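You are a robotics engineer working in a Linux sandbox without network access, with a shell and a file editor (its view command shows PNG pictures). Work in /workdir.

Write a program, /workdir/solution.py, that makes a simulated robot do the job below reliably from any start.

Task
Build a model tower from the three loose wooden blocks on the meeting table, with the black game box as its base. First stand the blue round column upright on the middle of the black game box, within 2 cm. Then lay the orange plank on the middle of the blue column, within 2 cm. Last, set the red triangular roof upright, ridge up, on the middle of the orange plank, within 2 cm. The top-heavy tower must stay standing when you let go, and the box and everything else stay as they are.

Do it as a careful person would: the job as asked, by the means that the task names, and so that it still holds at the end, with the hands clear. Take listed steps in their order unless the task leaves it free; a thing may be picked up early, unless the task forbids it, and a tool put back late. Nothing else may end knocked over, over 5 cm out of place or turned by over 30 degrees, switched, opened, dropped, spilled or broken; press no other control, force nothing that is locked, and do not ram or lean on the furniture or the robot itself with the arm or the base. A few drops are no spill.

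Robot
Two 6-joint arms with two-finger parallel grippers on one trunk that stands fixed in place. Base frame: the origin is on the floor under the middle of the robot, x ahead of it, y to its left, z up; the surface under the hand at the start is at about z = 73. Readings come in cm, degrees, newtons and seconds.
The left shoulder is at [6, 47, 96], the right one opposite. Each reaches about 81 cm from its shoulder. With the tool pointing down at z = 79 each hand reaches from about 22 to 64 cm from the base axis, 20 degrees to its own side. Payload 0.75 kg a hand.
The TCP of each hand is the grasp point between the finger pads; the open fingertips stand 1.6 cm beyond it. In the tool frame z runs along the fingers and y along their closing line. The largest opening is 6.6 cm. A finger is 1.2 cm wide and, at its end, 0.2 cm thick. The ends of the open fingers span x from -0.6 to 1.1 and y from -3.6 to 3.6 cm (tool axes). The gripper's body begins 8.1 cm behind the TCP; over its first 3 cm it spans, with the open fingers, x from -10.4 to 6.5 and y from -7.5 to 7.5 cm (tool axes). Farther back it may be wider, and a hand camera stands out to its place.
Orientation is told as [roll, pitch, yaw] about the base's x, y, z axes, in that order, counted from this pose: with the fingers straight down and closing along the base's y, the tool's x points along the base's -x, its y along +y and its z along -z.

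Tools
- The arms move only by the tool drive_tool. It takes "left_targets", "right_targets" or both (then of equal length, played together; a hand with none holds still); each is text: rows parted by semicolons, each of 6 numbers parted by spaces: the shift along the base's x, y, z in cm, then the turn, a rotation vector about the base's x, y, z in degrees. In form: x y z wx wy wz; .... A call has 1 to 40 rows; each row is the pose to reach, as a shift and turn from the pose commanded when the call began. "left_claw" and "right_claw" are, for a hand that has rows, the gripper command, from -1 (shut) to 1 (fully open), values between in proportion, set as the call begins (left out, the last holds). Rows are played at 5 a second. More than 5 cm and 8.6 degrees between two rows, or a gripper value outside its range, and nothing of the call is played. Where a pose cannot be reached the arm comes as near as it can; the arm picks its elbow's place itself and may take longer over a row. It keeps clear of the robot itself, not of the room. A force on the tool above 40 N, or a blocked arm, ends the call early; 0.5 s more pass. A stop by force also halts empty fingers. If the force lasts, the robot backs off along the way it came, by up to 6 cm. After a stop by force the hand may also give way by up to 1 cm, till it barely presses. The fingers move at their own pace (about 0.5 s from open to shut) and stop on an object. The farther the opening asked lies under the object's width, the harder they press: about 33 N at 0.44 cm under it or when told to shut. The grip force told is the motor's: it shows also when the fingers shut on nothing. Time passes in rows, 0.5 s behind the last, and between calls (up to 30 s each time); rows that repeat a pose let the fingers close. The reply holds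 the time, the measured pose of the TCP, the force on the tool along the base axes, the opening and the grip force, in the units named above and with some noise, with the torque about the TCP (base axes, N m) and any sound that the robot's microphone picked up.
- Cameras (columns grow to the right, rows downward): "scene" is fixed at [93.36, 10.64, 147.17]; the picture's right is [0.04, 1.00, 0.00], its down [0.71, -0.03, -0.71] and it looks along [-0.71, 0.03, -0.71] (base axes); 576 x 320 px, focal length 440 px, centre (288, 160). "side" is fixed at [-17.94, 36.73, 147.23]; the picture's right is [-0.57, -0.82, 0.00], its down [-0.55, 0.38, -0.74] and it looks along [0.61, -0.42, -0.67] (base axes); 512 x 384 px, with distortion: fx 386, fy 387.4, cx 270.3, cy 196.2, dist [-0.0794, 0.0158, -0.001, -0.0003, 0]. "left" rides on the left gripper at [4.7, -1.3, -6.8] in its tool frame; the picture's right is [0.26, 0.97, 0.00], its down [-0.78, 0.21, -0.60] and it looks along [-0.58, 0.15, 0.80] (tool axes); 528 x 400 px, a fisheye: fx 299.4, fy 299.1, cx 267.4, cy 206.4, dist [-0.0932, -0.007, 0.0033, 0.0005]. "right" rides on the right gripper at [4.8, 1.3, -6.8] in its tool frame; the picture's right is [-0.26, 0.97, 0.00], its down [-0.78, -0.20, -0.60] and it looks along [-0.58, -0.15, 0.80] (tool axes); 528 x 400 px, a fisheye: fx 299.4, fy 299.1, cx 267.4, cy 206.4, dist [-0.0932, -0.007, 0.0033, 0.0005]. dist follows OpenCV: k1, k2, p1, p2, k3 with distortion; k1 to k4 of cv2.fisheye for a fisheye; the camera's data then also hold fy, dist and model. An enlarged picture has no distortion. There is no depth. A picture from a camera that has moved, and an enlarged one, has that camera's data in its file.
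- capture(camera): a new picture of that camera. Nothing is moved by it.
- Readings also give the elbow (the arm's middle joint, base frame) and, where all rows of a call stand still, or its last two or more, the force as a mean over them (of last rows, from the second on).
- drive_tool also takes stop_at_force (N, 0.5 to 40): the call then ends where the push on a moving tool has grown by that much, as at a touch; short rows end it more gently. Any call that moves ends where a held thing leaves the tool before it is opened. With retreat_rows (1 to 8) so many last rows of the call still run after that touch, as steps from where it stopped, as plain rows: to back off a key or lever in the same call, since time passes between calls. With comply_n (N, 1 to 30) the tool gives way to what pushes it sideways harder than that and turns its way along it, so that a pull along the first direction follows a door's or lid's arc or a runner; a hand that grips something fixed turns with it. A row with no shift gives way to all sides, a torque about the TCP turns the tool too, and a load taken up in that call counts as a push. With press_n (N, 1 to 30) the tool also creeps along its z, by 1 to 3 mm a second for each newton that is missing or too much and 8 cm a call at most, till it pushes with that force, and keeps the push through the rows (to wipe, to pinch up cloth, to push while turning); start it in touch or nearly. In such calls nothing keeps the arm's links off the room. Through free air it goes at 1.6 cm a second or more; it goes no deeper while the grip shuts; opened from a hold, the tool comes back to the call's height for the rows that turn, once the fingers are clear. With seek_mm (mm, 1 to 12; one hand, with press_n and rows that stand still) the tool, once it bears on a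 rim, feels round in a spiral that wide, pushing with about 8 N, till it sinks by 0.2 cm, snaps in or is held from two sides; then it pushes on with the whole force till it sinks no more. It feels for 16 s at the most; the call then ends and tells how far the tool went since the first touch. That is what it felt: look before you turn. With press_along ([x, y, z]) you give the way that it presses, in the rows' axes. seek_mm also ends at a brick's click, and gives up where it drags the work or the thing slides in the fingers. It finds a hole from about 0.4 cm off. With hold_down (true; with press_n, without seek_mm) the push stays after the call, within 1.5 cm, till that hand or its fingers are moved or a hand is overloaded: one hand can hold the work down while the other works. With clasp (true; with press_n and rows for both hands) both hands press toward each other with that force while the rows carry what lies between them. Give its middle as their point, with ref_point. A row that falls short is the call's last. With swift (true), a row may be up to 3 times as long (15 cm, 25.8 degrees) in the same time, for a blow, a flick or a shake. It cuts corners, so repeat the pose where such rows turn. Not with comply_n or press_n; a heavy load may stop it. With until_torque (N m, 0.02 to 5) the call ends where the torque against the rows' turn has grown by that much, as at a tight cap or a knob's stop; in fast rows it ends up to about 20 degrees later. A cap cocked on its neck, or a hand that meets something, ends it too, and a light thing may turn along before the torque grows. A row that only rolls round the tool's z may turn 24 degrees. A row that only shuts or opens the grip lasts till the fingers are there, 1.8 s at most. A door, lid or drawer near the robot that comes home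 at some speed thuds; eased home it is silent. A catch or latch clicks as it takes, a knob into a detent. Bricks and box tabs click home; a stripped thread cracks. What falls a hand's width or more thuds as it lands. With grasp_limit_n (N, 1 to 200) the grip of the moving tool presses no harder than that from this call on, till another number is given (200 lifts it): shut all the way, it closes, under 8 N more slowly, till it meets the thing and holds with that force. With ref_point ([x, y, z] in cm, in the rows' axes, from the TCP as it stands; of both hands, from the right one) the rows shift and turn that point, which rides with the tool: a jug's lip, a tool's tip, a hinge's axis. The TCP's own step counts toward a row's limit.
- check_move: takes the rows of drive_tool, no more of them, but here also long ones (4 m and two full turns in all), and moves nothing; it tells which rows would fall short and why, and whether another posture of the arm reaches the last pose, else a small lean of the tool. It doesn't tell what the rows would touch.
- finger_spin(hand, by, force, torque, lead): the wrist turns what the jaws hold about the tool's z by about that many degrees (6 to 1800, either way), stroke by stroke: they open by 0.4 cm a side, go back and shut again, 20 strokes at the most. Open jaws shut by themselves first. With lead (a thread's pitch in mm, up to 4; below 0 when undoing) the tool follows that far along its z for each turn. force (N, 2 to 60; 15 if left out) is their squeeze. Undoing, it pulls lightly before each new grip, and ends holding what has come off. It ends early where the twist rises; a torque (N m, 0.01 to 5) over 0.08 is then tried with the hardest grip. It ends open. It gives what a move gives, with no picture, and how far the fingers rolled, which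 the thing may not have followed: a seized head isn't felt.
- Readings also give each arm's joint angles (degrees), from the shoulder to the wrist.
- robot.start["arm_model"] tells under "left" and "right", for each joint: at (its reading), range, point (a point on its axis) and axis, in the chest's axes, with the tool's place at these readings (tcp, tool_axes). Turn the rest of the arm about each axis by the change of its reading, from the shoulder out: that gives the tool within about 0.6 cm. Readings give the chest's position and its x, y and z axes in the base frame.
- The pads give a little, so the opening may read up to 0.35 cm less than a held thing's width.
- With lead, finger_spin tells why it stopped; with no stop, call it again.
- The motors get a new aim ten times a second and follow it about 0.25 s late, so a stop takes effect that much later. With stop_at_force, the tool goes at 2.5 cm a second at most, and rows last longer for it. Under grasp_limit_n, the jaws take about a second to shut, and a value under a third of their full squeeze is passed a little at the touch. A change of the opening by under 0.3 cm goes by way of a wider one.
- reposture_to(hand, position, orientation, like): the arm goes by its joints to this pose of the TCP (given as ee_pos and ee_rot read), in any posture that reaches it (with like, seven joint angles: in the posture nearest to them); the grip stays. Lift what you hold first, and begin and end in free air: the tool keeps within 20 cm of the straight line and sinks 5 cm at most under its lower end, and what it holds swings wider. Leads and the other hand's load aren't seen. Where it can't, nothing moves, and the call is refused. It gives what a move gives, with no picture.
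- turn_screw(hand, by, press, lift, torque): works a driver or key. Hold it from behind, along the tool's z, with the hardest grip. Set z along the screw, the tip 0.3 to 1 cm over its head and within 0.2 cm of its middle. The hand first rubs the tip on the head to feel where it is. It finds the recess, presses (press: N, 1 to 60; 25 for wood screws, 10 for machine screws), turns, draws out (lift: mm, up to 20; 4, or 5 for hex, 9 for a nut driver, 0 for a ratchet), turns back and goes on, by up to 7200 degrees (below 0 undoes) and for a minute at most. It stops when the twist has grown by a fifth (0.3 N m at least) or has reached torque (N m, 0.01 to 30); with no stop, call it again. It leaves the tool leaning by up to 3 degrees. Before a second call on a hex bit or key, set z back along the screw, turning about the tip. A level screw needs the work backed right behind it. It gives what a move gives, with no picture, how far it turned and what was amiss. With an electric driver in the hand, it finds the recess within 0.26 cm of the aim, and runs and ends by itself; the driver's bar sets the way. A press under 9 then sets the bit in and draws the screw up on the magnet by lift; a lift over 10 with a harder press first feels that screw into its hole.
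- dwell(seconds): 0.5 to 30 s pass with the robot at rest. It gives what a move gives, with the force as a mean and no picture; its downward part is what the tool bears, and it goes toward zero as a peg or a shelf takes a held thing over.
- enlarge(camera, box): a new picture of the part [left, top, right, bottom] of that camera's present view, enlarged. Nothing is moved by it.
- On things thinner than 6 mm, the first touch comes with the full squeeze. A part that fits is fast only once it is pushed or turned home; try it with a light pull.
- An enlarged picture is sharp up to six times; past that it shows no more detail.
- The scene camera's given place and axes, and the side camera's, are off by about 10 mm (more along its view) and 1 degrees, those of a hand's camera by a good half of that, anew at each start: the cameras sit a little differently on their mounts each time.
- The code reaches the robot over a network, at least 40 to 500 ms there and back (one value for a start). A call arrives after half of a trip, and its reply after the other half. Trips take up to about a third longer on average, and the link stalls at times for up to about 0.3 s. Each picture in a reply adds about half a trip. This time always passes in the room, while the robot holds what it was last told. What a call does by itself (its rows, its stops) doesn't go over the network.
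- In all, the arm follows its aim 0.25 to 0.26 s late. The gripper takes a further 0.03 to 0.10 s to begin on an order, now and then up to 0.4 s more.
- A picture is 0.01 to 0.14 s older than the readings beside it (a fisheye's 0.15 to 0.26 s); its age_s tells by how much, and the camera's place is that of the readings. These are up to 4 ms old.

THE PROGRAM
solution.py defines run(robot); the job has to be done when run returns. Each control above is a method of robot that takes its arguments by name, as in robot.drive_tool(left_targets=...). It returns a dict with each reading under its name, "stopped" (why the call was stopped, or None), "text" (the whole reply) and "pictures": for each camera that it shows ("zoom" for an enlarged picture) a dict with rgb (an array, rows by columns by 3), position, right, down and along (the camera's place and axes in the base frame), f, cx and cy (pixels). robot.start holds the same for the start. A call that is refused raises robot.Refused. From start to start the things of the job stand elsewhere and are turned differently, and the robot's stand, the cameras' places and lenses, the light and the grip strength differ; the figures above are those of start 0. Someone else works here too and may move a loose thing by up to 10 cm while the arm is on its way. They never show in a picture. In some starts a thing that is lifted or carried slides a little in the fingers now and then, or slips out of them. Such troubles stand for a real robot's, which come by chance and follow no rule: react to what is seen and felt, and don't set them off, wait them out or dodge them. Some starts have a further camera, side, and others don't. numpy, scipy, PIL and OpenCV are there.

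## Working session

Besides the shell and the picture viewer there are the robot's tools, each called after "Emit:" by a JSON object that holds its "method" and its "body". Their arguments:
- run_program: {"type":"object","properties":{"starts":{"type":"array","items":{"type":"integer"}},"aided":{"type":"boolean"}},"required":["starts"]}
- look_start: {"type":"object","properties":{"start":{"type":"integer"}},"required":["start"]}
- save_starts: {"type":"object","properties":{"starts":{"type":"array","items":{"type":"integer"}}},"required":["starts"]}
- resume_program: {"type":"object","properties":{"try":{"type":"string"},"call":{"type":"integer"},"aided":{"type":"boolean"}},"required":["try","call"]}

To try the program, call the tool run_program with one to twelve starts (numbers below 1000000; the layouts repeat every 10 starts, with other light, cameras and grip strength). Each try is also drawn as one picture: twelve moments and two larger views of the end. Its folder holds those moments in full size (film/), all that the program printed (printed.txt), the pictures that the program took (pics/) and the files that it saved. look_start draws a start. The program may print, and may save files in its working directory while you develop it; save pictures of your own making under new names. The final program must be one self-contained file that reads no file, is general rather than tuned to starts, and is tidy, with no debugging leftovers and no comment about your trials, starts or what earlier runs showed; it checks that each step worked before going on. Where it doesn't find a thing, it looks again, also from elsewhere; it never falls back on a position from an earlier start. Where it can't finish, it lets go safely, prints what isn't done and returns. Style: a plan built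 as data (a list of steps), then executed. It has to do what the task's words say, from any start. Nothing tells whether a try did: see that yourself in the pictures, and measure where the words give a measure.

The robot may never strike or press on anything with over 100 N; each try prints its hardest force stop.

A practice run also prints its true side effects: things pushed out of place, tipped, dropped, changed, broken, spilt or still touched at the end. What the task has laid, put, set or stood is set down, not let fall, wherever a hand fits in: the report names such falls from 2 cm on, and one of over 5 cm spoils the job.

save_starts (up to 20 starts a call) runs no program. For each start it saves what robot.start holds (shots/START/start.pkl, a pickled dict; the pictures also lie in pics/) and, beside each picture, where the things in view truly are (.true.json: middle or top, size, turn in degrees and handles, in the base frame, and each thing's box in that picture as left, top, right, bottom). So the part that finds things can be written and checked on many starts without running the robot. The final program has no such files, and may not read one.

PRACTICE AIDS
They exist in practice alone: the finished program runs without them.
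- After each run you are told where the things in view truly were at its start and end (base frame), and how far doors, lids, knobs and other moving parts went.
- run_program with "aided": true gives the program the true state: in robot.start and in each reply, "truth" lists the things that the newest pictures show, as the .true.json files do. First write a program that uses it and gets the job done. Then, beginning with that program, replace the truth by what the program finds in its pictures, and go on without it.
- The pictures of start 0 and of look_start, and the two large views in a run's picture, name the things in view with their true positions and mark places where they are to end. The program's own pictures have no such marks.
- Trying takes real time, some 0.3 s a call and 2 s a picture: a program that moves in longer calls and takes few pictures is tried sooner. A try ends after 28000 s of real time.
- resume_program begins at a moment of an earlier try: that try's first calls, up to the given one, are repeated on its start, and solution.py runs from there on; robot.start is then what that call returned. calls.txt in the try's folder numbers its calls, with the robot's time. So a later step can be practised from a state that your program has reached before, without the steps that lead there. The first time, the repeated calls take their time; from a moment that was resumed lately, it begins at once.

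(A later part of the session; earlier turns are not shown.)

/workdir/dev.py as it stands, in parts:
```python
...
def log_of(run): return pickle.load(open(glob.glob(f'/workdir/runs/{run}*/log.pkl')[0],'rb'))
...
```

Emit:
{"method": "run_program", "body": {"starts": [40,41,42,43,44,45,46,47,48,49], "aided": true}}

```text
start 40: the program ran to its end; ended at 250 s after 157 calls; force stops 0; side effects: none; picture: runs/010_start40/film.png
truly, at the start (base frame, cm): toy column middle [42.4, 24.5, 75.5], turned 152.0 degrees; game box middle [44.4, 1.1, 75.0], turned 140.0 degrees; toy plank middle [49.8, 18.2, 74.0], turned -135.0 degrees; toy roof middle [26.0, -12.6, 74.7], turned -135.0 degrees; torn carton front flap middle [54.8, 61.5, 96.6], turned to 100.0 degrees (shut 0.0, open 130.0); bag of wetsuits middle [72.7, 52.0, 91.3], turned -118.0 degrees; torn carton middle [72.7, 52.0, 83.0], turned -118.0 degrees; swim fin middle [84.8, 38.9, 108.4], turned -52.0 degrees
truly, at the end (base frame, cm): toy column middle [44.4, 1.3, 79.5], turned 150.0 degrees; game box middle [44.4, 1.1, 75.0], turned 139.0 degrees; toy plank middle [44.3, 1.5, 83.0], turned 130.0 degrees; toy roof middle [44.0, 1.6, 85.7], turned 80.0 degrees; torn carton front flap middle [54.8, 61.5, 96.6], turned to 100.0 degrees (shut 0.0, open 130.0)
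truly, parts that move: torn carton front flap turns from 0 (shut) to 130 (open) degrees: 100 at the start, 100 to 100 on the way, 100 at the end
t 0.75 shown 1.00 pinch [ 1.43  0.16 11.75] err [-0.18  0.16  0.05] tilt 0.0/0
118      eased, miss [ 0.05  0.16  0.18  0.24 -0.    0.12]
120    look r lid  roll -2.4 off [ 0.2  0.1 -0.1] [-3.2 -1.8  1.5] sd 0.56 
120      inspect red roof True credit 0.78 shown 1.00 pinch [-0.22 -0.07  4.1 ] err [-0.13  0.2   0.05] tilt 0.0/0
123      eased, miss [ 0.03  0.01  0.08 -0.25  0.16 -0.06]
125    look r lid  roll -2.4 off [ 0.1  0.  -0.1] [-3.1 -1.8  1.4] sd 0.55 
125      inspect red roof True credit 0.94 shown 1.00 pinch [0.03 0.04 1.21] err [-0.13  0.18  0.05] tilt 0.0/0
126    shut 3.87
128    look r lid  roll -2.3 off [ 0.1  0.1 -0.1] [-3.2 -1.8  1.4] sd 0.51 load [0.92, 0.95] max 0.95 of 2 w 3.87 mid [0.43 0.04 1.14] err [-0.11  0.13 -0.04] tilt 0.8/0
128   place [43.9  1.6 85.2] yaw -101 lean -22 d 55.2 q [ 15.  56. 142.]
128   vantage [-6.45 -1.84  0.  ]
128   route r worst 0.5 top 89
132    look r lid 186/191 186/191 183/188. roll -4.6 off [-0.3  0.1 -0.5] [-2.7 -0.4 -0.2] sd 0.30 load [0.93, 0.94] max 0.94 of 2 w 3.87 mid [0.4  0.03 1.12] err [ 0.06 -0.1   0.1 ] tilt 3.1/4
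132      inspect orange plank True credit 0.94 shown 1.00 pinch [-2.54 -7.22  6.98] err [-0.01 -0.05 -0.  ] tilt 0.0/0
132   route r worst 1.4 top 89
135    look r lid 218/218 218/218 218/218. roll -4.0 off [-0.2  0.1 -0.6] [-3.  -0.8 -0.5] sd 0.28 load [0.87, 0.84] max 0.87 of 2 w 3.87 mid [0.39 0.04 1.15] err [ 0.03 -0.06  0.06] tilt 2.5/3
140      eased, miss [ 0.1  -0.1   0.09  0.03 -0.25 -0.29]
142    look r lid 227/227 227/227 227/227. roll -4.3 off [-0.4  0.2 -0.6] [-3.1 -0.4 -0.3] sd 0.19 load [0.83, 0.81] max 0.88 of 8 w 3.87 mid [0.39 0.01 1.25] err [ 0.06 -0.01 -0.08] tilt 2.1/1
143      eased, miss [ 0.04 -0.12  0.67  0.33 -0.48  0.18]
145    look r lid 224/226 224/226 224/226. roll -4.6 off [-0.5  0.3 -0.6] [-3.  -0.1 -0.3] sd 0.15 load [0.83, 0.81] max 0.83 of 76 w 3.87 mid [0.41 0.01 1.23] err [ 0.02 -0.01 -0.02] tilt 0.6/0
146    touch_down True gap -0.11 moved [ 0.01 -0.02 -0.03  0.08 -0.11  0.05]
150    look r lid 254/255 254/255 255/256. roll -4.0 off [-0.3  0.2 -0.6] [-3.3 -0.7 -0.4] sd 0.25 
150      inspect red roof True credit 0.88 shown 1.00 pinch [ 2.37 -0.3   8.41] err [ 0.01 -0.01  0.05] tilt 0.0/0
150   PUT [0.21, 0.2, 0.22]
150   route r worst 1.1 top 101
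157 survey {'me box': ([44.2, 1.4, 77.0], 139, 0), 'column': ([44.1, 1.6, 77.0], 89, 0), ' plank': ([43.9, 1.7, 82.0], -51, 0), 'd roof': ([43.8, 1.9, 84.0], -100, 0)} cpu 42
157 cpu 42 extra pics None

start 41: the program ran to its end; ended at 263 s after 170 calls; force stops 0; side effects: none; picture: runs/010_start41/film.png
truly, at the start (base frame, cm): toy column middle [43.4, 6.8, 75.5], turned -172.0 degrees; game box middle [52.3, -6.1, 75.0], turned -135.0 degrees; toy plank middle [52.6, 17.1, 74.0], turned -135.0 degrees; toy roof middle [25.5, -14.7, 74.7], turned -135.0 degrees
truly, at the end (base frame, cm): toy column middle [52.6, -5.6, 79.5], turned 170.0 degrees; game box middle [52.3, -6.1, 75.0], turned -135.0 degrees; toy plank middle [52.4, -5.7, 83.0], turned 136.0 degrees; toy roof middle [52.6, -5.4, 85.7], turned 17.0 degrees; torn carton front flap middle [54.7, 61.5, 96.6], turned to 100.0 degrees (shut 0.0, open 130.0)
truly, parts that move: torn carton front flap turns from 0 (shut) to 130 (open) degrees: 100 at the start, 100 to 100 on the way, 100 at the end
 1.00 pinch [ 0.73 -0.78 11.68] err [-0.2   0.08  0.05] tilt 0.0/0
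122      eased, miss [ 0.02 -0.02  0.05  0.13 -0.17  0.09]
124    look r lid  roll 2.3 off [ 0.6 -0.6  0.3] [-4.4 -0.2  1.4] sd 0.49 
124      inspect red roof True credit 0.85 shown 1.00 pinch [-0.05 -0.03  4.3 ] err [-0.24  0.12  0.05] tilt 0.0/0
127      eased, miss [-0.01 -0.05 -0.   -0.13 -0.06  0.17]
129    look r lid  roll 2.3 off [ 0.6 -0.6  0.4] [-4.5 -0.1  1.4] sd 0.51 
129      inspect red roof True credit 0.90 shown 1.00 pinch [ 0.03 -0.    1.3 ] err [-0.25  0.14  0.05] tilt 0.0/0
130    shut 3.89
132    look r lid  roll 2.3 off [ 0.6 -0.6  0.4] [-4.6 -0.   1.4] sd 0.49 load [0.97, 0.98] max 0.98 of 2 w 3.89 mid [0.33 0.02 1.24] err [-0.24  0.16  0.04] tilt 0.4/0
132   place [52.4 -5.5 85.3] yaw -164 lean -23 d 55.4 q [ -14.   56. -144.]
132   vantage [-4.14 -7.4   0.  ]
132   route r worst 0.5 top 89
136    look r lid 132/134 132/134 132/134. roll 0.3 off [ 0.5 -0.5 -0.2] [-3.8  1.2 -1.4] sd 0.27 load [0.15, 0.98] max 0.98 of 2 w 3.88 mid [-0.33  0.    2.65] err [-0.1  -0.14  0.07] tilt 5.2/6
136      inspect orange plank True credit 0.88 shown 1.00 pinch [ 2.6  -9.55  7.13] err [ 0.11 -0.13 -0.  ] tilt 0.0/0
136   route r worst 1.1 top 91
139    look r lid 154/154 154/154 154/154. roll 0.9 off [ 0.4 -0.5 -0.3] [-3.9  0.9 -1.6] sd 0.31 load [0.99, 0.99] max 0.99 of 2 w 3.88 mid [-0.36 -0.01  2.62] err [-0.14 -0.17 -0.03] tilt 1.2/2
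145      eased, miss [-0.04  0.05  0.16 -0.21 -0.11 -0.28]
147    look r lid 181/186 181/186 182/187. roll 0.7 off [ 0.4 -0.5 -0.4] [-3.7  1.  -1.5] sd 0.22 load [0.99, 0.99] max 0.99 of 2 w 3.88 mid [-0.37 -0.01  2.62] err [-0.22 -0.15  0.04] tilt 0.3/1
151      eased, miss [ 0.21 -0.14  0.3   0.01 -0.72 -0.28]
153    look r lid 180/184 180/184 180/184. roll 0.7 off [ 0.4 -0.5 -0.4] [-3.7  1.  -1.4] sd 0.19 load [0.99, 0.99] max 0.99 of 2 w 3.88 mid [-0.37 -0.01  2.62] err [-0.24 -0.2   0.  ] tilt 0.7/2
159    touch_down True gap 0.20 moved [ 0.13  0.12 -0.23  0.45 -0.59  0.04]
163    look r lid 281/282 281/282 283/284. roll 0.9 off [ 0.4 -0.5 -0.2] [-4.   0.8 -1.5] sd 0.27 
163      inspect red roof True credit 0.91 shown 1.00 pinch [2.91 0.64 9.93] err [-0.14 -0.13  0.05] tilt 0.0/0
163   PUT [0.54, 0.21, 0.3]
163   route r worst 1.0 top 101
170 survey {'me box': ([52.3, -5.7, 77.0], -135, 0), 'column': ([52.5, -5.3, 77.0], -124, 0), ' plank': ([52.5, -5.5, 82.0], -43, 0), 'd roof': ([52.4, -5.2, 84.0], -163, 0)} cpu 48
170 cpu 48 extra pics None

start 42: the program ran to its end; ended at 499 s after 394 calls; force stops 0; side effects: none; picture: runs/010_start42/film.png
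truly, at the start (base frame, cm): toy column middle [52.5, 4.0, 75.5], turned -135.0 degrees; game box middle [49.5, -12.0, 75.0], turned 132.0 degrees; toy plank middle [55.2, 13.2, 74.0], turned -135.0 degrees; toy roof middle [28.8, -15.8, 74.7], turned -135.0 degrees
truly, at the end (base frame, cm): toy column middle [49.7, -12.1, 79.5], turned 156.0 degrees; game box middle [49.5, -12.0, 75.0], turned 132.0 degrees; toy plank middle [49.6, -12.1, 83.0], turned 22.0 degrees; toy roof middle [49.7, -12.3, 85.7], turned 180.0 degrees; torn carton front flap middle [51.2, 58.0, 96.6], turned to 100.0 degrees (shut 0.0, open 130.0)
truly, parts that move: torn carton front flap turns from 0 (shut) to 130 (open) degrees: 100 at the start, 100 to 100 on the way, 100 at the end
0
349      eased, miss [-0.03  0.11 -0.02 -0.   -0.04  0.17]
351    look r lid 165/214 165/214 163/211. roll 1.4 off [-0.1  0.7  0.1] [ 0.5 -0.8 -0. ] sd 0.34 
351      inspect red roof True credit 0.94 shown 1.00 pinch [ 0.02 -0.02  4.31] err [-0.27  0.1   0.05] tilt 0.0/0
355      eased, miss [ 0.1  -0.06  0.04  0.24 -0.26 -0.24]
359    look r lid 85/177 85/177 87/177...................... roll 1.5 off [-0.1  0.7  0.1] [ 0.5 -0.8 -0. ] sd 0.43 
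359      inspect red roof True credit 0.99 shown 1.00 pinch [-0.03  0.11  1.2 ] err [-0.26  0.09  0.05] tilt 0.0/0
360    shut 3.88
364    look r lid 68/145 68/145 70/144...................... roll 1.5 off [-0.1  0.7  0.1] [ 0.3 -0.6 -0. ] sd 0.44 load [0.95, 1.0] max 1.00 of 2 w 3.88 mid [0.3  0.11 1.07] err [-0.27  0.03  0.06] tilt 1.6/0
364   place [ 49.6 -11.8  85.1] yaw 2 lean 6 d 55.8 q [-4. 74. 39.]
364   vantage [ 0.36 -8.99  0.  ]
364   route r worst 0.0 top 89
367    look r lid 78/80 78/80 79/82. roll 1.6 off [0.1 0.7 0.1] [-0.1 -1.8  0. ] sd 0.33 load [0.98, 0.99] max 0.99 of 2 w 3.88 mid [0.3  0.11 1.13] err [-0.29  0.16  0.1 ] tilt 0.8/2
367      inspect orange plank True credit 0.71 shown 1.00 pinch [3.15 8.23 9.2 ] err [-0.13  0.15 -0.  ] tilt 0.0/180
367   route r worst 1.4 top 91
370    look r lid 96/98 96/98 95/98. roll 1.7 off [0.  0.7 0.2] [ 0.2 -1.6  0.1] sd 0.33 load [0.99, 0.99] max 0.99 of 2 w 3.88 mid [0.29 0.11 1.12] err [-0.24  0.1   0.07] tilt 0.8/3
375      eased, miss [-0.06  0.03  0.12  0.27 -0.23 -0.17]
377    look r lid 106/113 106/113 109/115. roll 1.5 off [0.1 0.8 0.1] [ 0.3 -1.5  0.1] sd 0.21 load [0.99, 0.98] max 0.99 of 2 w 3.88 mid [0.29 0.12 1.11] err [-0.17  0.08  0.1 ] tilt 0.5/3
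378      eased, miss [-0.11  0.09 -0.07  0.04 -0.21 -0.26]
380    look r lid 108/111 108/111 109/112. roll 1.5 off [0.1 0.8 0.1] [ 0.3 -1.4  0.1] sd 0.18 load [0.95, 1.0] max 1.00 of 2 w 3.88 mid [0.3  0.12 1.11] err [-0.19  0.19  0.08] tilt 0.2/3
383    touch_down True gap 0.61 moved [ 0.06  0.07 -0.53  0.34 -0.38  0.1 ]
387    look r lid 241/247 241/247 240/246. roll 1.7 off [0.  0.6 0.2] [ 0.3 -1.5  0.1] sd 0.24 
387      inspect red roof True credit 0.91 shown 1.00 pinch [-2.47  0.08  8.57] err [-0.12  0.05  0.05] tilt 0.0/0
387   PUT [0.14, 0.13, 0.24]
387   route r worst 1.5 top 101
394 survey {'me box': ([49.7, -11.6, 77.0], 133, 0), 'column': ([49.8, -11.6, 77.0], -127, 0), ' plank': ([49.7, -11.6, 82.0], -157, 0), 'd roof': ([49.7, -11.9, 84.0], 1, 0)} cpu 117
394 cpu 117 extra pics None

start 43: the program ran to its end; ended at 202 s after 147 calls; force stops 0; side effects: none; picture: runs/010_start43/film.png
truly, at the start (base frame, cm): toy column middle [43.9, 34.0, 75.5], turned 121.0 degrees; game box middle [51.3, 0.1, 75.0], turned -31.0 degrees; toy plank middle [59.9, 18.7, 74.0], turned -135.0 degrees; toy roof middle [25.0, -10.3, 74.7], turned -135.0 degrees; torn carton front flap middle [54.8, 61.5, 96.6], turned to 100.0 degrees (shut 0.0, open 130.0); bag of wetsuits middle [72.7, 52.0, 91.3], turned -118.0 degrees; torn carton middle [72.7, 52.0, 83.0], turned -118.0 degrees
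truly, at the end (base frame, cm): toy column middle [51.0, 0.2, 79.5], turned 35.0 degrees; game box middle [51.3, 0.1, 75.0], turned -31.0 degrees; toy plank middle [51.1, 0.3, 83.0], turned 130.0 degrees; toy roof middle [51.2, 0.4, 85.7], turned -50.0 degrees; torn carton front flap middle [54.8, 61.5, 96.6], turned to 100.0 degrees (shut 0.0, open 130.0)
truly, parts that move: torn carton front flap turns from 0 (shut) to 130 (open) degrees: 100 at the start, 100 to 100 on the way, 100 at the end
0.3] sd 0.56 
104      inspect red roof True credit 1.00 shown 1.00 pinch [-0.13  0.19  0.86] err [-0.12  0.18  0.05] tilt 0.0/0
106      eased, miss [ 0.   -0.05  0.03 -0.19 -0.19  0.15]
108    look l lid  roll 2.0 off [0.2 0.6 0.3] [-0.5  0.8 -0.2] sd 0.52 
108      inspect red roof True credit 1.00 shown 1.00 pinch [0.09 0.05 1.33] err [-0.1   0.15  0.05] tilt 0.0/0
109    shut 3.92
111    look l lid  roll 2.0 off [0.2 0.6 0.3] [-0.4  0.6 -0.1] sd 0.50 load [0.94, 0.97] max 0.97 of 2 w 3.92 mid [ 0.48 -0.01  1.33] err [-0.07  0.17 -0.04] tilt 0.4/0
111   place [51.   0.5 85.4] yaw -50 lean 37 d 52.7 q [-6. 31.  9.]
111   vantage [-6.91 -5.76  0.  ]
111   route l worst 0.3 top 89
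114    look l lid 53/55 53/55 53/55. roll 1.6 off [ 0.3  0.7 -0.1] [ 0.2  0.9 -0.4] sd 0.33 load [0.98, 0.98] max 0.98 of 2 w 3.92 mid [ 0.4  -0.01  1.35] err [-0.05 -0.1  -0.02] tilt 3.4/4
114      inspect orange plank True credit 0.96 shown 1.00 pinch [-0.47 -8.91  6.69] err [ 0.23 -0.1  -0.  ] tilt 0.0/0
114   route l worst 0.0 top 89
117    look l lid 29/30 29/30 30/30. roll 1.5 off [ 0.2  0.7 -0. ] [ 0.1  0.8 -0.4] sd 0.34 load [0.72, 1.0] max 1.00 of 2 w 3.88 mid [0.59 0.02 1.74] err [ 0.11 -0.14 -0.02] tilt 5.8/5
119      eased, miss [ 0.02 -0.06 -0.03 -0.23 -0.13 -0.18]
121    look l lid 26/27 26/27 27/28. roll 1.5 off [ 0.3  0.7 -0.1] [ 0.3  0.6 -0.3] sd 0.35 load [0.97, 0.98] max 0.98 of 2 w 3.88 mid [0.6  0.   1.73] err [ 0.09 -0.17 -0.06] tilt 0.6/1
125      eased, miss [ 0.14 -0.03 -0.43 -0.   -0.02 -0.12]
127    look l lid 25/28 26/28 25/27. roll 1.6 off [ 0.3  0.7 -0.1] [ 0.3  0.6 -0.2] sd 0.34 load [1.0, 1.0] max 1.00 of 2 w 3.88 mid [0.6  0.   1.73] err [ 0.01 -0.2  -0.03] tilt 0.2/2
131      eased, miss [-0.05 -0.02 -0.01 -0.22  0.04  0.08]
133    look l lid 29/31 29/31 29/31. roll 1.6 off [ 0.3  0.8 -0. ] [ 0.3  0.6 -0.2] sd 0.31 load [1.0, 1.0] max 1.00 of 2 w 3.88 mid [0.6  0.   1.73] err [ 0.1  -0.22 -0.  ] tilt 0.2/1
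136    touch_down True gap 0.53 moved [-0.02  0.05 -0.52  0.01  0.13 -0.07]
140    look l lid 102/104 102/104 101/104. roll 1.4 off [0.3 0.8 0. ] [ 0.2  0.6 -0.3] sd 0.28 
140      inspect red roof True credit 0.95 shown 1.00 pinch [ 6.81 -0.05  7.54] err [-0.02 -0.09  0.05] tilt 0.0/0
140   PUT [0.2, 0.05, 0.21]
140   route l worst 0.4 top 101
147 survey {'me box': ([51.1, 0.4, 77.0], -31, 0), 'column': ([50.9, 0.4, 77.0], 129, 0), ' plank': ([51.0, 0.4, 82.0], -50, 0), 'd roof': ([51.0, 0.6, 84.0], 130, 0)} cpu 43
147 cpu 43 extra pics None

start 44: the program ran to its end; ended at 316 s after 217 calls; force stops 0; side effects: none; picture: runs/010_start44/film.png
truly, at the start (base frame, cm): toy column middle [46.4, 7.5, 75.5], turned 27.0 degrees; game box middle [42.2, -18.9, 75.0], turned 94.0 degrees; toy plank middle [67.3, -20.8, 74.0], turned 180.0 degrees; toy roof middle [24.4, -19.4, 74.7], turned 180.0 degrees; game box middle [39.9, -66.8, 80.7], turned -81.0 degrees; game box middle [39.3, -64.3, 75.6], turned -77.0 degrees; snorkel middle [83.8, -40.1, 74.2], turned 107.0 degrees
truly, at the end (base frame, cm): toy column middle [42.1, -19.0, 79.5], turned -1.0 degrees; game box middle [42.2, -18.9, 75.0], turned 94.0 degrees; toy plank middle [42.1, -19.0, 83.0], turned 165.0 degrees; toy roof middle [42.2, -19.1, 85.7], turned -17.0 degrees; game box middle [39.9, -66.8, 80.7], turned -81.0 degrees; game box middle [39.3, -64.3, 75.6], turned -77.0 degrees
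ue credit 0.75 shown 1.00 pinch [-3.92 -0.6  10.81] err [ 0.2  -0.18  0.05] tilt 0.0/0
173      eased, miss [ 0.04 -0.11  0.01 -0.03 -0.01 -0.37]
175    look r lid  roll 1.5 off [-0.2 -0.2  0.6] [-0.1  2.1  0. ] sd 0.58 
175      inspect red roof True credit 0.81 shown 1.00 pinch [-0.14 -0.13  4.38] err [ 0.01 -0.19  0.05] tilt 0.0/0
179      eased, miss [-0.04 -0.05  0.11 -0.28 -0.02 -0.05]
181    look r lid  roll 1.5 off [-0.1 -0.2  0.6] [-0.1  2.   0.1] sd 0.55 
181      inspect red roof True credit 1.00 shown 1.00 pinch [ 0.17 -0.03  1.01] err [ 0.12 -0.18  0.05] tilt 0.0/0
182    shut 3.9
184    look r lid  roll 1.3 off [-0.2 -0.2  0.5] [ 0.3  2.  -0. ] sd 0.51 load [0.94, 0.98] max 0.98 of 2 w 3.90 mid [0.43 0.04 0.83] err [ 0.11 -0.23  0.06] tilt 1.8/0
184   place [ 42.  -19.2  84.9] yaw -19 lean 21 d 43.3 q [-25.  52.  79.]
184   vantage [-4.76 -4.73  0.  ]
184   route r worst 0.5 top 89
189    look r lid 92/97 92/97 91/94. roll 1.0 off [-0.3 -0.6  0. ] [-1.6  2.4 -1. ] sd 0.32 load [0.98, 0.96] max 0.98 of 2 w 3.90 mid [0.5  0.05 0.76] err [-0.17  0.23  0.17] tilt 1.8/2
189      inspect orange plank True credit 0.78 shown 1.00 pinch [2.56 6.34 9.29] err [ 0.07  0.14 -0.  ] tilt 0.0/0
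189   route r worst 0.1 top 91
192    look r lid 109/112 109/112 109/112. roll 1.1 off [-0.2 -0.6 -0. ] [-1.6  2.3 -0.9] sd 0.30 load [0.96, 0.95] max 0.96 of 2 w 3.90 mid [0.51 0.05 0.76] err [-0.2   0.3   0.06] tilt 0.8/3
197      eased, miss [ 0.01 -0.13 -0.01 -0.14 -0.16 -0.26]
199    look r lid 141/143 141/143 139/143. roll 1.3 off [-0.1 -0.7 -0.1] [-1.7  2.2 -0.9] sd 0.19 load [0.99, 0.97] max 0.99 of 2 w 3.90 mid [0.53 0.06 0.74] err [-0.09  0.27  0.01] tilt 0.7/4
201      eased, miss [ 0.03 -0.03  0.06  0.16  0.16 -0.19]
203    look r lid 140/146 140/146 140/146. roll 1.3 off [-0.1 -0.7 -0.1] [-1.8  2.1 -1. ] sd 0.16 load [0.99, 0.98] max 0.99 of 2 w 3.90 mid [0.54 0.07 0.74] err [-0.15  0.27  0.04] tilt 0.2/3
206    touch_down True gap 0.48 moved [ 0.13  0.04 -0.43  0.15 -0.46  0.16]
210    look r lid 255/263 255/263 256/264. roll 1.0 off [-0.2 -0.7 -0.1] [-1.6  2.2 -1. ] sd 0.22 
210      inspect red roof True credit 0.94 shown 1.00 pinch [-3.57  0.02  8.9 ] err [-0.1   0.23  0.05] tilt 0.0/0
210   PUT [0.12, 0.14, 0.1]
210   route r worst 0.1 top 101
217 survey {'me box': ([41.9, -19.0, 77.0], 94, 0), 'column': ([41.8, -19.0, 77.0], -116, 0), ' plank': ([41.9, -19.1, 82.0], 163, 0), 'd roof': ([41.8, -19.0, 84.0], -17, 0)} cpu 46
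217 cpu 46 extra pics None

start 45: the program ran to its end; ended at 134 s after 105 calls; force stops 0; side effects: none; picture: runs/010_start45/film.png
truly, at the start (base frame, cm): toy column middle [42.2, 23.0, 75.5], turned 50.0 degrees; game box middle [36.2, 6.5, 75.0], turned 127.0 degrees; toy plank middle [55.2, 18.5, 74.0], turned -135.0 degrees; toy roof middle [25.7, -17.3, 74.7], turned -135.0 degrees; torn carton front flap middle [51.2, 58.0, 96.6], turned to 100.0 degrees (shut 0.0, open 130.0); bag of wetsuits middle [69.2, 48.5, 91.3], turned -118.0 degrees; torn carton middle [69.2, 48.5, 83.0], turned -118.0 degrees; swim fin middle [81.3, 35.3, 108.4], turned -52.0 degrees
truly, at the end (base frame, cm): toy column middle [36.2, 6.5, 79.5], turned 38.0 degrees; game box middle [36.2, 6.5, 75.0], turned 127.0 degrees; toy plank middle [36.1, 6.6, 83.0], turned -133.0 degrees; toy roof middle [25.7, -17.3, 74.7], turned -135.0 degrees
truly, parts that move: torn carton front flap turns from 0 (shut) to 130 (open) degrees: 100 at the start, 100 to 100 on the way, 100 at the end
0.1] [-0.2  0.5  0.1] sd 0.50 
 66      inspect orange plank True credit 0.98 shown 1.00 pinch [0.15 0.01 3.98] err [ 0.31 -0.34 -0.  ] tilt 0.0/0
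 72      eased, miss [ 0.05  0.08  0.11 -0.03 -0.3   0.22]
 74    look l lid  roll -2.9 off [-0.6  1.   0.1] [-0.2  0.6  0.1] sd 0.53 
 74      inspect orange plank True credit 0.98 shown 1.00 pinch [0.02 0.03 0.96] err [ 0.3  -0.41 -0.  ] tilt 0.0/0
 75    shut 3.89
 77    look l lid  roll -2.9 off [-0.6  1.   0.1] [-0.1  0.4  0.1] sd 0.50 load [0.99, 1.0] max 1.00 of 2 w 3.89 mid [0.34 0.   1.04] err [ 0.29 -0.37 -0.  ] tilt 0.2/0
 77   place [35.8  7.5 82.9] yaw -131 lean -15 d 51.5 q [15. 72. 66.]
 77   vantage [-10.72   1.45   0.  ]
 77   route l worst 0.9 top 87
 81    look l lid 210/218 210/218 211/218. roll -3.4 off [-0.9  0.4  0.1] [-0.8  0.8  0.1] sd 0.25 load [0.99, 0.99] max 0.99 of 2 w 3.89 mid [ 0.42 -0.    1.03] err [-0.18  0.21 -0.21] tilt 3.3/3
 81      inspect blue column True credit 0.70 shown 1.00 pinch [-0.98 11.21 11.1 ] err [-0.07  0.11 -0.  ] tilt 0.0/0
 81   route l worst 0.3 top 88
 84    look l lid 197/201 197/201 197/201. roll -3.4 off [-0.7  0.6  0. ] [-0.5  0.7  0.1] sd 0.25 load [0.99, 0.99] max 0.99 of 2 w 3.89 mid [0.43 0.   1.06] err [-0.1   0.05 -0.17] tilt 2.1/2
 89      eased, miss [-0.03 -0.    0.02  0.09  0.2   0.14]
 91    look l lid 186/194 186/194 186/194. roll -3.6 off [-0.7  0.7  0. ] [-0.5  0.9  0.1] sd 0.16 load [1.0, 1.0] max 1.00 of 2 w 3.89 mid [0.43 0.   1.06] err [-0.02  0.09 -0.17] tilt 0.4/2
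 92      eased, miss [ 0.1  -0.03 -0.01 -0.23 -0.12 -0.18]
 94    look l lid 185/191 185/191 185/191. roll -3.6 off [-0.7  0.7  0. ] [-0.5  1.   0.1] sd 0.13 load [1.0, 1.0] max 1.00 of 2 w 3.89 mid [0.43 0.   1.06] err [-0.07  0.01 -0.16] tilt 0.4/2
 98    touch_down True gap 0.52 moved [ 0.01 -0.1  -0.65 -0.18 -0.23 -0.11]
Trouble: a move was refused: row 1 steps farther than a row can; nothing moved.
 99   route l worst 0.5 top 101
Trouble: a move was refused: row 1 steps farther than a row can; nothing moved.
 99   route l worst 0.5 top 101
Trouble: a move was refused: row 1 steps farther than a row can; nothing moved.
 99   route l worst 0.5 top 101
Trouble: a move was refused: row 1 steps farther than a row can; nothing moved.
 99   route l worst 0.5 top 101
Trouble: a move was refused: row 1 steps farther than a row can; nothing moved.
 99   route l worst 0.5 top 101
Not done: set the red roof, ridge up, on the middle of the orange plank.
 99 cpu 37 extra pics None

start 46: the program ran to its end; ended at 160 s after 91 calls; force stops 0; side effects: none; picture: runs/010_start46/film.png
truly, at the start (base frame, cm): toy column middle [50.3, 21.9, 75.5], turned 86.0 degrees; game box middle [51.8, -3.8, 75.0], turned -56.0 degrees; toy plank middle [63.6, 18.2, 74.0], turned -135.0 degrees; toy roof middle [29.0, -17.8, 74.7], turned -135.0 degrees; torn carton front flap middle [61.8, 54.5, 96.6], turned to 100.0 degrees (shut 0.0, open 130.0)
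truly, at the end (base frame, cm): toy column middle [51.8, -3.7, 79.5], turned 9.0 degrees; game box middle [51.8, -3.8, 75.0], turned -56.0 degrees; toy plank middle [60.9, 9.9, 74.0], turned -132.0 degrees; toy roof middle [29.0, -17.8, 74.7], turned -135.0 degrees; torn carton front flap middle [61.8, 54.5, 96.6], turned to 100.0 degrees (shut 0.0, open 130.0)
truly, parts that move: torn carton front flap turns from 0 (shut) to 130 (open) degrees: 100 at the start, 100 to 100 on the way, 100 at the end
ad [0.79, 0.78] max 0.85 of 4 w 3.42 mid [0.32 0.01 0.91] err [ 0.16 -0.11  0.03] tilt 2.4/1
 38    touch_down True gap 0.55 moved [ 0.06 -0.05 -0.43  0.13  0.17 -0.  ]
 42    look l lid 140/145 140/145 139/145. roll 2.3 off [-0.5 -1.1  0.6] [-2.6 -2.7  0.1] sd 0.15 
 42      inspect blue column True credit 0.84 shown 1.00 pinch [6.35 0.91 7.81] err [ 0.2  -0.11 -0.  ] tilt 0.0/0
 42   PUT [0.2, inf, inf]
 42 LEG orange plank left cost 7.7 skew -32 [63.5 18.  74. ] yaw 14 lean 37 d 55.7 q [ 42.  43. -76.] 
 42   route l worst 0.1 top 85
 45    look l lid  roll 0.6 off [-0.2 -0.9  0.4] [-1.3 -2.5 -1.4] sd 0.59 
 45      inspect orange plank True credit 0.91 shown 1.00 pinch [-6.15  3.92  8.34] err [0.95 0.66 0.  ] tilt 0.0/0
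 57      eased, miss [ 0.01 -0.04  0.15 -0.13 -0.22 -0.03]
 59    look l lid  roll 0.5 off [-0.1 -0.9  0.3] [-1.5 -2.5 -1.6] sd 0.60 
 59      inspect orange plank False credit 0.17 shown 1.00 pinch [-1.95  2.6   3.83] err [6.8  9.68 0.  ] tilt 0.0/0
Trouble: the orange plank is not where it was seen.
 60   route l worst 10.5 top 101
 67 survey {'me box': ([51.9, -4.1, 77.0], -56, 0), 'd roof': ([29.2, -18.2, 73.0], 46, 0), ' plank': ([61.1, 9.4, 73.0], 47, 0), 'column': ([52.1, -4.1, 77.0], 125, 0)} cpu 45
Trouble: neither hand can get at the orange plank and take it to its place.
 73 survey {'me box': ([51.9, -4.1, 77.0], -56, 0), 'd roof': ([29.2, -18.2, 73.0], 46, 0), ' plank': ([61.1, 9.4, 73.0], 47, 0), 'column': ([52.1, -4.1, 77.0], 125, 0)} cpu 51
Trouble: neither hand can get at the orange plank and take it to its place.
 79 survey {'me box': ([51.9, -4.1, 77.0], -56, 0), 'd roof': ([29.2, -18.2, 73.0], 46, 0), ' plank': ([61.1, 9.4, 73.0], 47, 0), 'column': ([52.1, -4.1, 77.0], 125, 0)} cpu 56
Trouble: neither hand can get at the orange plank and take it to its place.
 85 survey {'me box': ([51.9, -4.1, 77.0], -56, 0), 'd roof': ([29.2, -18.2, 73.0], 46, 0), ' plank': ([61.1, 9.4, 73.0], 47, 0), 'column': ([52.1, -4.1, 77.0], 125, 0)} cpu 61
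Trouble: neither hand can get at the orange plank and take it to its place.
 91 survey {'me box': ([51.9, -4.1, 77.0], -56, 0), 'd roof': ([29.2, -18.2, 73.0], 46, 0), ' plank': ([61.1, 9.4, 73.0], 47, 0), 'column': ([52.1, -4.1, 77.0], 125, 0)} cpu 65
Trouble: neither hand can get at the orange plank and take it to its place.
Not done: lay the orange plank on the middle of the blue column.
Not done: set the red roof, ridge up, on the middle of the orange plank.
 91 cpu 69 extra pics None

start 47: the program ran to its end; ended at 275 s after 176 calls; force stops 1, the hardest at 40 N; side effects: none; picture: runs/010_start47/film.png
truly, at the start (base frame, cm): toy column middle [50.3, 32.6, 75.5], turned 63.0 degrees; game box middle [51.8, 4.6, 75.0], turned 14.0 degrees; toy plank middle [42.6, 33.4, 74.0], turned -135.0 degrees; toy roof middle [21.5, -3.0, 74.7], turned -135.0 degrees; torn carton front flap middle [54.8, 61.5, 96.6], turned to 100.0 degrees (shut 0.0, open 130.0); bag of wetsuits middle [72.7, 52.0, 91.3], turned -118.0 degrees
truly, at the end (base frame, cm): toy column middle [51.8, 4.7, 79.5], turned -42.0 degrees; game box middle [51.8, 4.6, 75.0], turned 14.0 degrees; toy plank middle [51.9, 4.6, 83.0], turned 164.0 degrees; toy roof middle [51.8, 4.6, 85.7], turned -15.0 degrees; torn carton front flap middle [54.8, 61.5, 96.6], turned to 100.0 degrees (shut 0.0, open 130.0)
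truly, parts that move: torn carton front flap turns from 0 (shut) to 130 (open) degrees: 100 at the start, 100 to 100 on the way, 100 at the end
     inspect red roof True credit 0.91 shown 1.00 pinch [ 6.84 -2.82  7.8 ] err [-0.64 -0.1   0.05] tilt 0.0/0
135      eased, miss [ 0.08  0.07  0.02 -0.12  0.29 -0.03]
137    look l lid  roll 1.5 off [-1.1 -0.9 -0.4] [ 0.4 -1.7  0.3] sd 0.59 
137      inspect red roof True credit 0.91 shown 1.00 pinch [-0.42  0.39  4.1 ] err [-0.21 -0.2   0.05] tilt 0.0/0
140      eased, miss [-0.07 -0.07  0.04 -0.08  0.02 -0.28]
142    look l lid  roll 1.5 off [-1.1 -0.9 -0.5] [ 0.4 -1.7  0.2] sd 0.55 
142      inspect red roof True credit 0.96 shown 1.00 pinch [-0.03 -0.02  0.98] err [-0.53 -0.39  0.05] tilt 0.0/0
143    shut 3.9
145    look l lid  roll 1.1 off [-1.5 -1.2 -0.8] [ 0.7 -2.   0.1] sd 0.52 load [0.94, 1.0] max 1.00 of 2 w 3.90 mid [-0.08  0.05  1.16] err [-0.61 -0.44 -0.02] tilt 1.1/1
145   place [51.2  4.3 84.9] yaw -16 lean 43 d 50.1 q [ 47.  32. -69.]
145   vantage [-5.41 -7.79  0.  ]
145   route l worst 0.4 top 89
149    look l lid 93/95 93/95 93/95. roll 0.4 off [-1.3 -1.6  0.4] [-2.2 -2.1 -1.3] sd 0.29 load [0.99, 0.92] max 0.99 of 2 w 3.90 mid [-0.07  0.04  1.14] err [ 0.31  0.08 -0.01] tilt 2.9/5
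149      inspect orange plank True credit 0.99 shown 0.91 pinch [-3.62 -8.57  6.7 ] err [ 0.23  0.16 -0.  ] tilt 0.0/0
149   route l worst 0.2 top 89
152    look l lid 51/51 51/51 51/51. roll 0.5 off [-1.2 -1.6  0.4] [-1.9 -2.3 -1. ] sd 0.30 load [0.97, 0.97] max 0.97 of 2 w 3.90 mid [-0.08  0.04  1.13] err [0.11 0.01 0.01] tilt 2.6/5
157      eased, miss [ 0.01  0.06 -0.01 -0.33  0.07  0.33]
159    look l lid 39/41 39/41 40/41. roll 0.6 off [-1.3 -1.6  0.4] [-1.9 -2.2 -1.1] sd 0.26 load [0.98, 0.91] max 0.98 of 2 w 3.90 mid [-0.08  0.03  1.12] err [0.22 0.07 0.12] tilt 0.4/3
161      eased, miss [-0.07  0.03 -0.07  0.15  0.12  0.13]
163    look l lid 29/34 29/34 29/35. roll 0.7 off [-1.4 -1.7  0.4] [-1.9 -2.1 -1.1] sd 0.24 load [0.95, 0.98] max 0.98 of 2 w 3.90 mid [-0.01 -0.03  1.05] err [0.02 0.04 0.08] tilt 1.1/3
165    touch_down True gap 0.55 moved [ 0.05  0.   -0.46 -0.02 -0.11 -0.27]
169    look l lid 111/115 111/115 113/117. roll 0.5 off [-1.3 -1.6  0.3] [-2.2 -2.  -1.3] sd 0.24 
169      inspect red roof True credit 0.89 shown 1.00 pinch [ 6.6  -0.35  6.59] err [0.11 0.06 0.05] tilt 0.0/0
169   PUT [0.12, 0.16, 0.11]
169   route l worst 0.4 top 101
176 survey {'me box': ([51.3, 4.2, 77.0], 14, 0), 'column': ([51.4, 4.3, 77.0], -16, 0), ' plank': ([51.6, 4.2, 82.0], -15, 0), 'd roof': ([51.4, 4.3, 84.0], 165, 0)} cpu 64
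176 cpu 64 extra pics None

start 48: the program ran to its end; ended at 225 s after 150 calls; force stops 0; side effects: none; picture: runs/010_start48/film.png
truly, at the start (base frame, cm): toy column middle [45.2, 5.9, 75.5], turned 13.0 degrees; game box middle [45.3, -14.7, 75.0], turned 72.0 degrees; toy plank middle [67.2, -14.5, 74.0], turned 180.0 degrees; toy roof middle [22.4, -20.9, 74.7], turned 180.0 degrees; game box middle [39.9, -56.8, 80.7], turned -81.0 degrees; game box middle [39.3, -54.3, 75.6], turned -77.0 degrees
truly, at the end (base frame, cm): toy column middle [45.4, -14.7, 79.5], turned 25.0 degrees; game box middle [45.3, -14.7, 75.0], turned 72.0 degrees; toy plank middle [45.3, -14.7, 83.0], turned -178.0 degrees; toy roof middle [45.3, -15.0, 85.7], turned 1.0 degrees; game box middle [39.9, -56.8, 80.7], turned -81.0 degrees; game box middle [39.3, -54.3, 75.6], turned -77.0 degrees
f True credit 0.74 shown 1.00 pinch [ 3.65  0.69 11.04] err [ 0.28 -0.07  0.05] tilt 0.0/0
108      eased, miss [ 0.1   0.02  0.09  0.34 -0.28 -0.1 ]
110    look r lid  roll 0.9 off [ 0.2 -0.3  0.4] [-0.4  1.9  0.2] sd 0.60 
110      inspect red roof True credit 0.97 shown 1.00 pinch [0.03 0.01 4.24] err [ 0.2  -0.08  0.05] tilt 0.0/0
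113      eased, miss [ 0.02 -0.07  0.05  0.11 -0.07 -0.18]
115    look r lid  roll 0.8 off [ 0.2 -0.3  0.4] [-0.3  2.   0.2] sd 0.56 
115      inspect red roof True credit 1.00 shown 1.00 pinch [-0.05  0.05  1.19] err [ 0.2  -0.09  0.05] tilt 0.0/0
116    shut 3.87
118    look r lid  roll 0.8 off [ 0.2 -0.3  0.4] [-0.2  1.9  0.1] sd 0.52 load [1.0, 1.0] max 1.00 of 2 w 3.87 mid [0.41 0.01 1.06] err [ 0.2  -0.08  0.03] tilt 0.3/0
118   place [ 45.5 -14.6  85.2] yaw 2 lean 22 d 46.1 q [-21.  46.  57.]
118   vantage [-2.84 -6.08  0.  ]
118   route r worst 0.5 top 89
122    look r lid 96/98 96/98 97/99. roll 0.6 off [ 0.1 -0.4 -0.1] [-1.2  2.  -0.5] sd 0.32 load [0.48, 1.0] max 1.00 of 2 w 3.87 mid [0.68 0.04 1.51] err [-0.14  0.21  0.02] tilt 1.8/2
122      inspect orange plank True credit 0.78 shown 1.00 pinch [3.33 6.09 8.06] err [ 0.1   0.27 -0.  ] tilt 0.0/0
122   route r worst 0.0 top 90
125    look r lid 188/189 188/189 188/189. roll 0.4 off [ 0.1 -0.5 -0.1] [-1.1  2.1 -0.4] sd 0.25 load [0.89, 0.94] max 0.94 of 2 w 3.87 mid [0.66 0.07 1.47] err [-0.05  0.27  0.03] tilt 2.8/1
130      eased, miss [ 0.    0.05  0.02  0.49  0.06 -0.04]
132    look r lid 201/208 201/208 201/208. roll 0.5 off [ 0.1 -0.5 -0.1] [-1.   2.1 -0.4] sd 0.17 load [0.98, 0.98] max 0.98 of 2 w 3.87 mid [0.65 0.07 1.48] err [-0.08  0.28  0.07] tilt 0.5/3
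135      eased, miss [ 0.23  0.19  0.38  0.42 -0.54  0.11]
137    look r lid 209/215 208/215 209/215. roll 0.5 off [ 0.1 -0.5 -0.1] [-1.   2.  -0.3] sd 0.14 load [0.98, 0.98] max 0.98 of 2 w 3.87 mid [0.63 0.06 1.5 ] err [-0.02  0.2   0.07] tilt 0.6/3
139    touch_down True gap 0.17 moved [ 0.09  0.09 -0.06  0.19 -0.2   0.07]
143    look r lid 301/301 301/301 301/301. roll 0.3 off [ 0.1 -0.4 -0.1] [-0.9  2.  -0.4] sd 0.22 
143      inspect red roof True credit 0.93 shown 1.00 pinch [ 3.74 -0.04  9.76] err [-0.04  0.21  0.05] tilt 0.0/0
143   PUT [0.25, 0.07, 0.28]
143   route r worst 2.2 top 101
150 survey {'me box': ([45.2, -14.7, 77.0], 72, 0), 'column': ([45.4, -14.5, 77.0], -128, 0), ' plank': ([45.4, -14.6, 82.0], -179, 0), 'd roof': ([45.2, -14.8, 84.0], -180, 0)} cpu 43
150 cpu 43 extra pics None

start 49: the program ran to its end; ended at 184 s after 145 calls; force stops 0; side effects: none; picture: runs/010_start49/film.png
truly, at the start (base frame, cm): toy column middle [39.6, 25.6, 75.5], turned 147.0 degrees; game box middle [41.3, -9.2, 75.0], turned -135.0 degrees; toy plank middle [47.7, 14.5, 74.0], turned -135.0 degrees; toy roof middle [29.8, -31.0, 74.7], turned -135.0 degrees; torn carton front flap middle [51.2, 50.9, 96.6], turned to 100.0 degrees (shut 0.0, open 130.0); bag of wetsuits middle [69.2, 41.4, 91.3], turned -118.0 degrees; torn carton middle [69.2, 41.4, 83.0], turned -118.0 degrees
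truly, at the end (base frame, cm): toy column middle [41.2, -9.1, 79.5], turned 32.0 degrees; game box middle [41.3, -9.2, 75.0], turned -135.0 degrees; toy plank middle [41.5, -9.5, 83.0], turned 125.0 degrees; toy roof middle [41.5, -9.6, 85.7], turned -56.0 degrees; torn carton front flap middle [51.2, 50.9, 96.6], turned to 100.0 degrees (shut 0.0, open 130.0)
truly, parts that move: torn carton front flap turns from 0 (shut) to 130 (open) degrees: 100 at the start, 100 to 100 on the way, 100 at the end
12] err [ 0.01 -0.18  0.05] tilt 0.0/0
104      eased, miss [ 0.01  0.03  0.02 -0.17 -0.04  0.07]
106    look r lid 36/51 36/51 37/50. roll 5.1 off [ 0.3 -0.2 -0. ] [ 0.9  2.7 -0.4] sd 0.33 
106      inspect red roof True credit 0.96 shown 1.00 pinch [-0.02 -0.5   4.25] err [-0.02 -0.15  0.05] tilt 0.0/0
109      eased, miss [ 0.01  0.07 -0.01  0.05  0.1   0.13]
111    look r lid 13/26 13/26 13/26. roll 4.9 off [ 0.2 -0.2  0. ] [ 0.8  2.8 -0.3] sd 0.42 
111      inspect red roof True credit 0.93 shown 1.00 pinch [-0.09 -0.18  1.32] err [-0.1  -0.05  0.05] tilt 0.0/0
112    shut 3.9
114    look r lid  roll 4.9 off [ 0.2 -0.2  0.1] [ 0.7  2.9 -0.3] sd 0.44 load [0.98, 0.95] max 0.98 of 2 w 3.90 mid [0.24 0.01 1.19] err [-0.1   0.01  0.06] tilt 0.4/0
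114   place [41.3 -9.6 85.3] yaw 125 lean -8 d 53.2 q [ -8.  74. -73.]
114   vantage [-9.08 -2.75  0.  ]
114   route r worst 0.0 top 89
117    look r lid 130/132 130/132 130/133. roll 3.7 off [-0.3 -0.4  0.1] [-0.1  3.3 -0.4] sd 0.33 load [0.95, 0.94] max 0.95 of 2 w 3.90 mid [0.22 0.   1.2 ] err [-0.16  0.01 -0.06] tilt 2.1/2
117      inspect orange plank True credit 0.95 shown 1.00 pinch [-3.05 -9.71  9.87] err [-0.01 -0.04 -0.  ] tilt 0.0/0
117   route r worst 0.1 top 92
120    look r lid 158/161 158/161 159/163. roll 3.5 off [-0.3 -0.2  0.1] [ 0.4  3.3 -0.4] sd 0.32 load [0.98, 0.95] max 0.98 of 2 w 3.90 mid [ 0.27 -0.    1.23] err [-0.1  -0.01  0.02] tilt 2.9/2
126      eased, miss [-0.03 -0.04  0.02 -0.14  0.29 -0.09]
128    look r lid 154/157 154/157 156/157. roll 3.8 off [-0.2 -0.3  0.1] [ 0.5  3.6 -0.4] sd 0.21 load [0.99, 0.98] max 0.99 of 2 w 3.89 mid [ 0.26 -0.01  1.25] err [-0.05 -0.1  -0.04] tilt 0.6/1
129      eased, miss [-0.01  0.06 -0.04 -0.3   0.03  0.35]
131    look r lid 156/158 156/158 155/157. roll 3.8 off [-0.2 -0.4  0.1] [ 0.6  3.7 -0.4] sd 0.17 load [0.95, 0.95] max 0.95 of 2 w 3.89 mid [ 0.25 -0.01  1.26] err [-0.   -0.12  0.02] tilt 0.4/2
134    touch_down True gap 0.54 moved [ 0.01  0.13 -0.63  0.12 -0.19  0.14]
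138    look r lid 252/254 252/254 251/253. roll 3.0 off [-0.3 -0.4  0.1] [ 0.8  3.7 -0.6] sd 0.27 
138      inspect red roof True credit 0.85 shown 1.00 pinch [-0.34  0.42  9.5 ] err [-0.1  -0.05  0.05] tilt 0.0/0
138   PUT [0.19, 0.4, 0.08]
138   route r worst 1.0 top 101
145 survey {'me box': ([41.2, -9.0, 77.0], -134, 0), 'column': ([41.1, -9.1, 77.0], 106, 0), ' plank': ([41.3, -9.5, 82.0], -55, 0), 'd roof': ([41.3, -9.4, 84.0], 125, 0)} cpu 39
145 cpu 39 extra pics None
```

```bash
cd /workdir && tail -n 8 runs/010_start45/calls.txt | cut -c1-300; python - <<'E'
from dev import *
L=log_of('010_start45')
calls=[e for e in L if e[0]=='call']
for e in calls[-5:]:
    print(e[1],e[2]); print(e[3].get('text','')[:900]); print()
E
```

```text
92 124.5 s drive_tool
93 125.6 s dwell
94 125.6 s capture
95 126.6 s drive_tool
96 127.4 s drive_tool
97 128.2 s drive_tool
98 129.0 s drive_tool
99 131.4 s drive_tool
drive_tool {'left_targets': '-0.000 -0.000 -0.400 0.000 0.000 0.000'}
clock: 126.6
left_ee_pos: [35.88, 6.21, 84.1]
left_ee_rot: [-0.9, 17.7, -135.0]
left_ft_force: [1.7, -2.9, 4.9]
left_wrist_torque: [0.3, 0.24, 0.08]
left_grip_width: 3.89
left_gripper_force: 23.1
left_joint angles: [60.4, 41.6, 0.0, 70.6, -17.5, 74.3, -68.7]
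left_elbow: [18.0, 25.79, 114.51]
right_ee_pos: [25.48, -38.57, 105.04]
right_ee_rot: [0.1, 1.6, 56.7]
right_ft_force: [0.7, 0.1, 0.1]
right_wrist_torque: [-0.03, -0.02, -0.03]
right_grip_width: 6.6
right_gripper_force: 0.0
right_joint angles: [24.1, -26.9, 0.0, 117.8, -0.8, 90.6, -32.6]
right_elbow: [-1.49, -50.4, 125.51]
left joints allow a turn about the tool's z of: [100.0, -240.0]
chest position: [0.01, 0.0, 96.01]
chest axes: [[1.0, 0.0, 0.0], [0.0, 1.0, 0.0], [0.0, 0.0, 1.0]]

drive_tool {'left_targets': '-0.000 -0.000 -0.200 0.000 0.000 0.000'}
clock: 127.4
left_ee_pos: [35.84, 6.19, 83.93]
left_ee_rot: [-0.9, 17.7, -134.9]
left_ft_force: [2.3, -2.7, 4.7]
left_wrist_torque: [0.24, 0.24, 0.1]
left_grip_width: 3.89
left_gripper_force: 23.7
left_joint angles: [60.4, 41.8, 0.0, 70.7, -17.6, 74.1, -68.6]
left_elbow: [18.09, 25.81, 114.42]
right_ee_pos: [25.48, -38.57, 105.04]
right_ee_rot: [0.1, 1.6, 56.7]
right_ft_force: [0.5, -0.7, -0.2]
right_wrist_torque: [-0.01, 0.0, -0.02]
right_grip_width: 6.6
right_gripper_force: 0.0
right_joint angles: [24.1, -26.9, 0.0, 117.8, -0.8, 90.6, -32.6]
right_elbow: [-1.51, -50.4, 125.4]
left joints allow a turn about the tool's z of: [100.0, -240.0]
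chest position: [0.01, 0.0, 96.01]
chest axes: [[1.0, 0.0, 0.0], [0.0, 1.0, 0.0], [0.0, 0.0, 1.0]]

drive_tool {'left_targets': '-0.000 -0.000 -0.200 0.000 0.000 0.000'}
clock: 128.2
left_ee_pos: [35.83, 6.18, 83.78]
left_ee_rot: [-1.0, 17.8, -135.0]
left_ft_force: [0.3, 0.0, 5.8]
left_wrist_torque: [0.24, 0.26, 0.13]
left_grip_width: 3.89
left_gripper_force: 23.4
left_joint angles: [60.4, 41.9, 0.0, 70.7, -17.6, 73.9, -68.6]
left_elbow: [18.1, 25.69, 114.3]
right_ee_pos: [25.48, -38.57, 105.04]
right_ee_rot: [0.1, 1.6, 56.7]
right_ft_force: [0.4, 0.1, -0.7]
right_wrist_torque: [0.0, -0.01, 0.01]
right_grip_width: 6.6
right_gripper_force: 0.1
right_joint angles: [24.1, -26.9, 0.0, 117.8, -0.8, 90.6, -32.6]
right_elbow: [-1.51, -50.4, 125.4]
left joints allow a turn about the tool's z of: [100.0, -240.0]
chest position: [0.01, 0.0, 96.01]
chest axes: [[1.0, 0.0, 0.0], [0.0, 1.0, 0.0], [0.0, 0.0, 1.0]]

drive_tool {'left_targets': '-0.000 -0.000 -0.200 0.000 0.000 0.000'}
clock: 129.0
left_ee_pos: [35.85, 6.15, 83.76]
left_ee_rot: [-0.8, 17.8, -135.0]
left_ft_force: [-0.4, -0.1, 6.9]
left_wrist_torque: [0.27, 0.29, 0.12]
left_grip_width: 3.89
left_gripper_force: 23.0
left_joint angles: [60.4, 41.9, 0.0, 70.7, -17.6, 73.8, -68.6]
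left_elbow: [18.1, 25.69, 114.3]
right_ee_pos: [25.48, -38.57, 105.04]
right_ee_rot: [0.1, 1.6, 56.7]
right_ft_force: [0.4, 0.4, 0.2]
right_wrist_torque: [-0.01, -0.02, 0.0]
right_grip_width: 6.6
right_gripper_force: 0.1
right_joint angles: [24.1, -26.9, 0.0, 117.8, -0.8, 90.6, -32.6]
right_elbow: [-1.51, -50.4, 125.4]
left joints allow a turn about the tool's z of: [100.0, -240.0]
chest position: [-0.0, 0.0, 96.01]
chest axes: [[1.0, 0.0, 0.0001], [0.0, 1.0, 0.0], [-0.0001, 0.0, 1.0]]

drive_tool {'left_targets': '0.000 0.000 0.000 0.000 0.000 0.000; 0.000 0.000 0.000 0.000 0.000 0.000; 0.000 0.000 0.000 0.000 0.000 0.000; 0.000 0.000 0.000 0.000 0.000 0.000', 'left_claw': 1}
clock: 131.4
left_ee_pos: [35.87, 6.15, 83.79]
left_ee_rot: [-0.8, 18.0, -135.0]
left_ft_force: [-2.1, 5.6, -0.7]
left_mean force: [-1.97, 4.86, -0.65]
left_wrist_torque: [-0.36, -0.04, -0.06]
left_grip_width: 6.6
left_gripper_force: 0.0
left_joint angles: [60.5, 42.0, 0.0, 70.7, -17.9, 73.8, -68.5]
left_elbow: [18.1, 25.69, 114.3]
right_ee_pos: [25.48, -38.57, 105.04]
right_ee_rot: [0.1, 1.6, 56.7]
right_ft_force: [0.3, 0.6, -0.2]
right_mean force: [0.94, 0.15, -0.09]
right_wrist_torque: [0.0, -0.02, -0.01]
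right_grip_width: 6.6
right_gripper_force: 0.0
right_joint angles: [24.1, -26.9, 0.0, 117.8, -0.8, 90.6, -32.6]
right_elbow: [-1.51, -50.4, 125.4]
left joints allow a turn about the tool's z of: [100.0, -240.0]
chest position: [0.01, 0.0, 96.01]
chest axes: [[1.0, 0.0, 0.0], [0.0, 1.0, 0.0], [0.0, 0.0, 1.0]]
```

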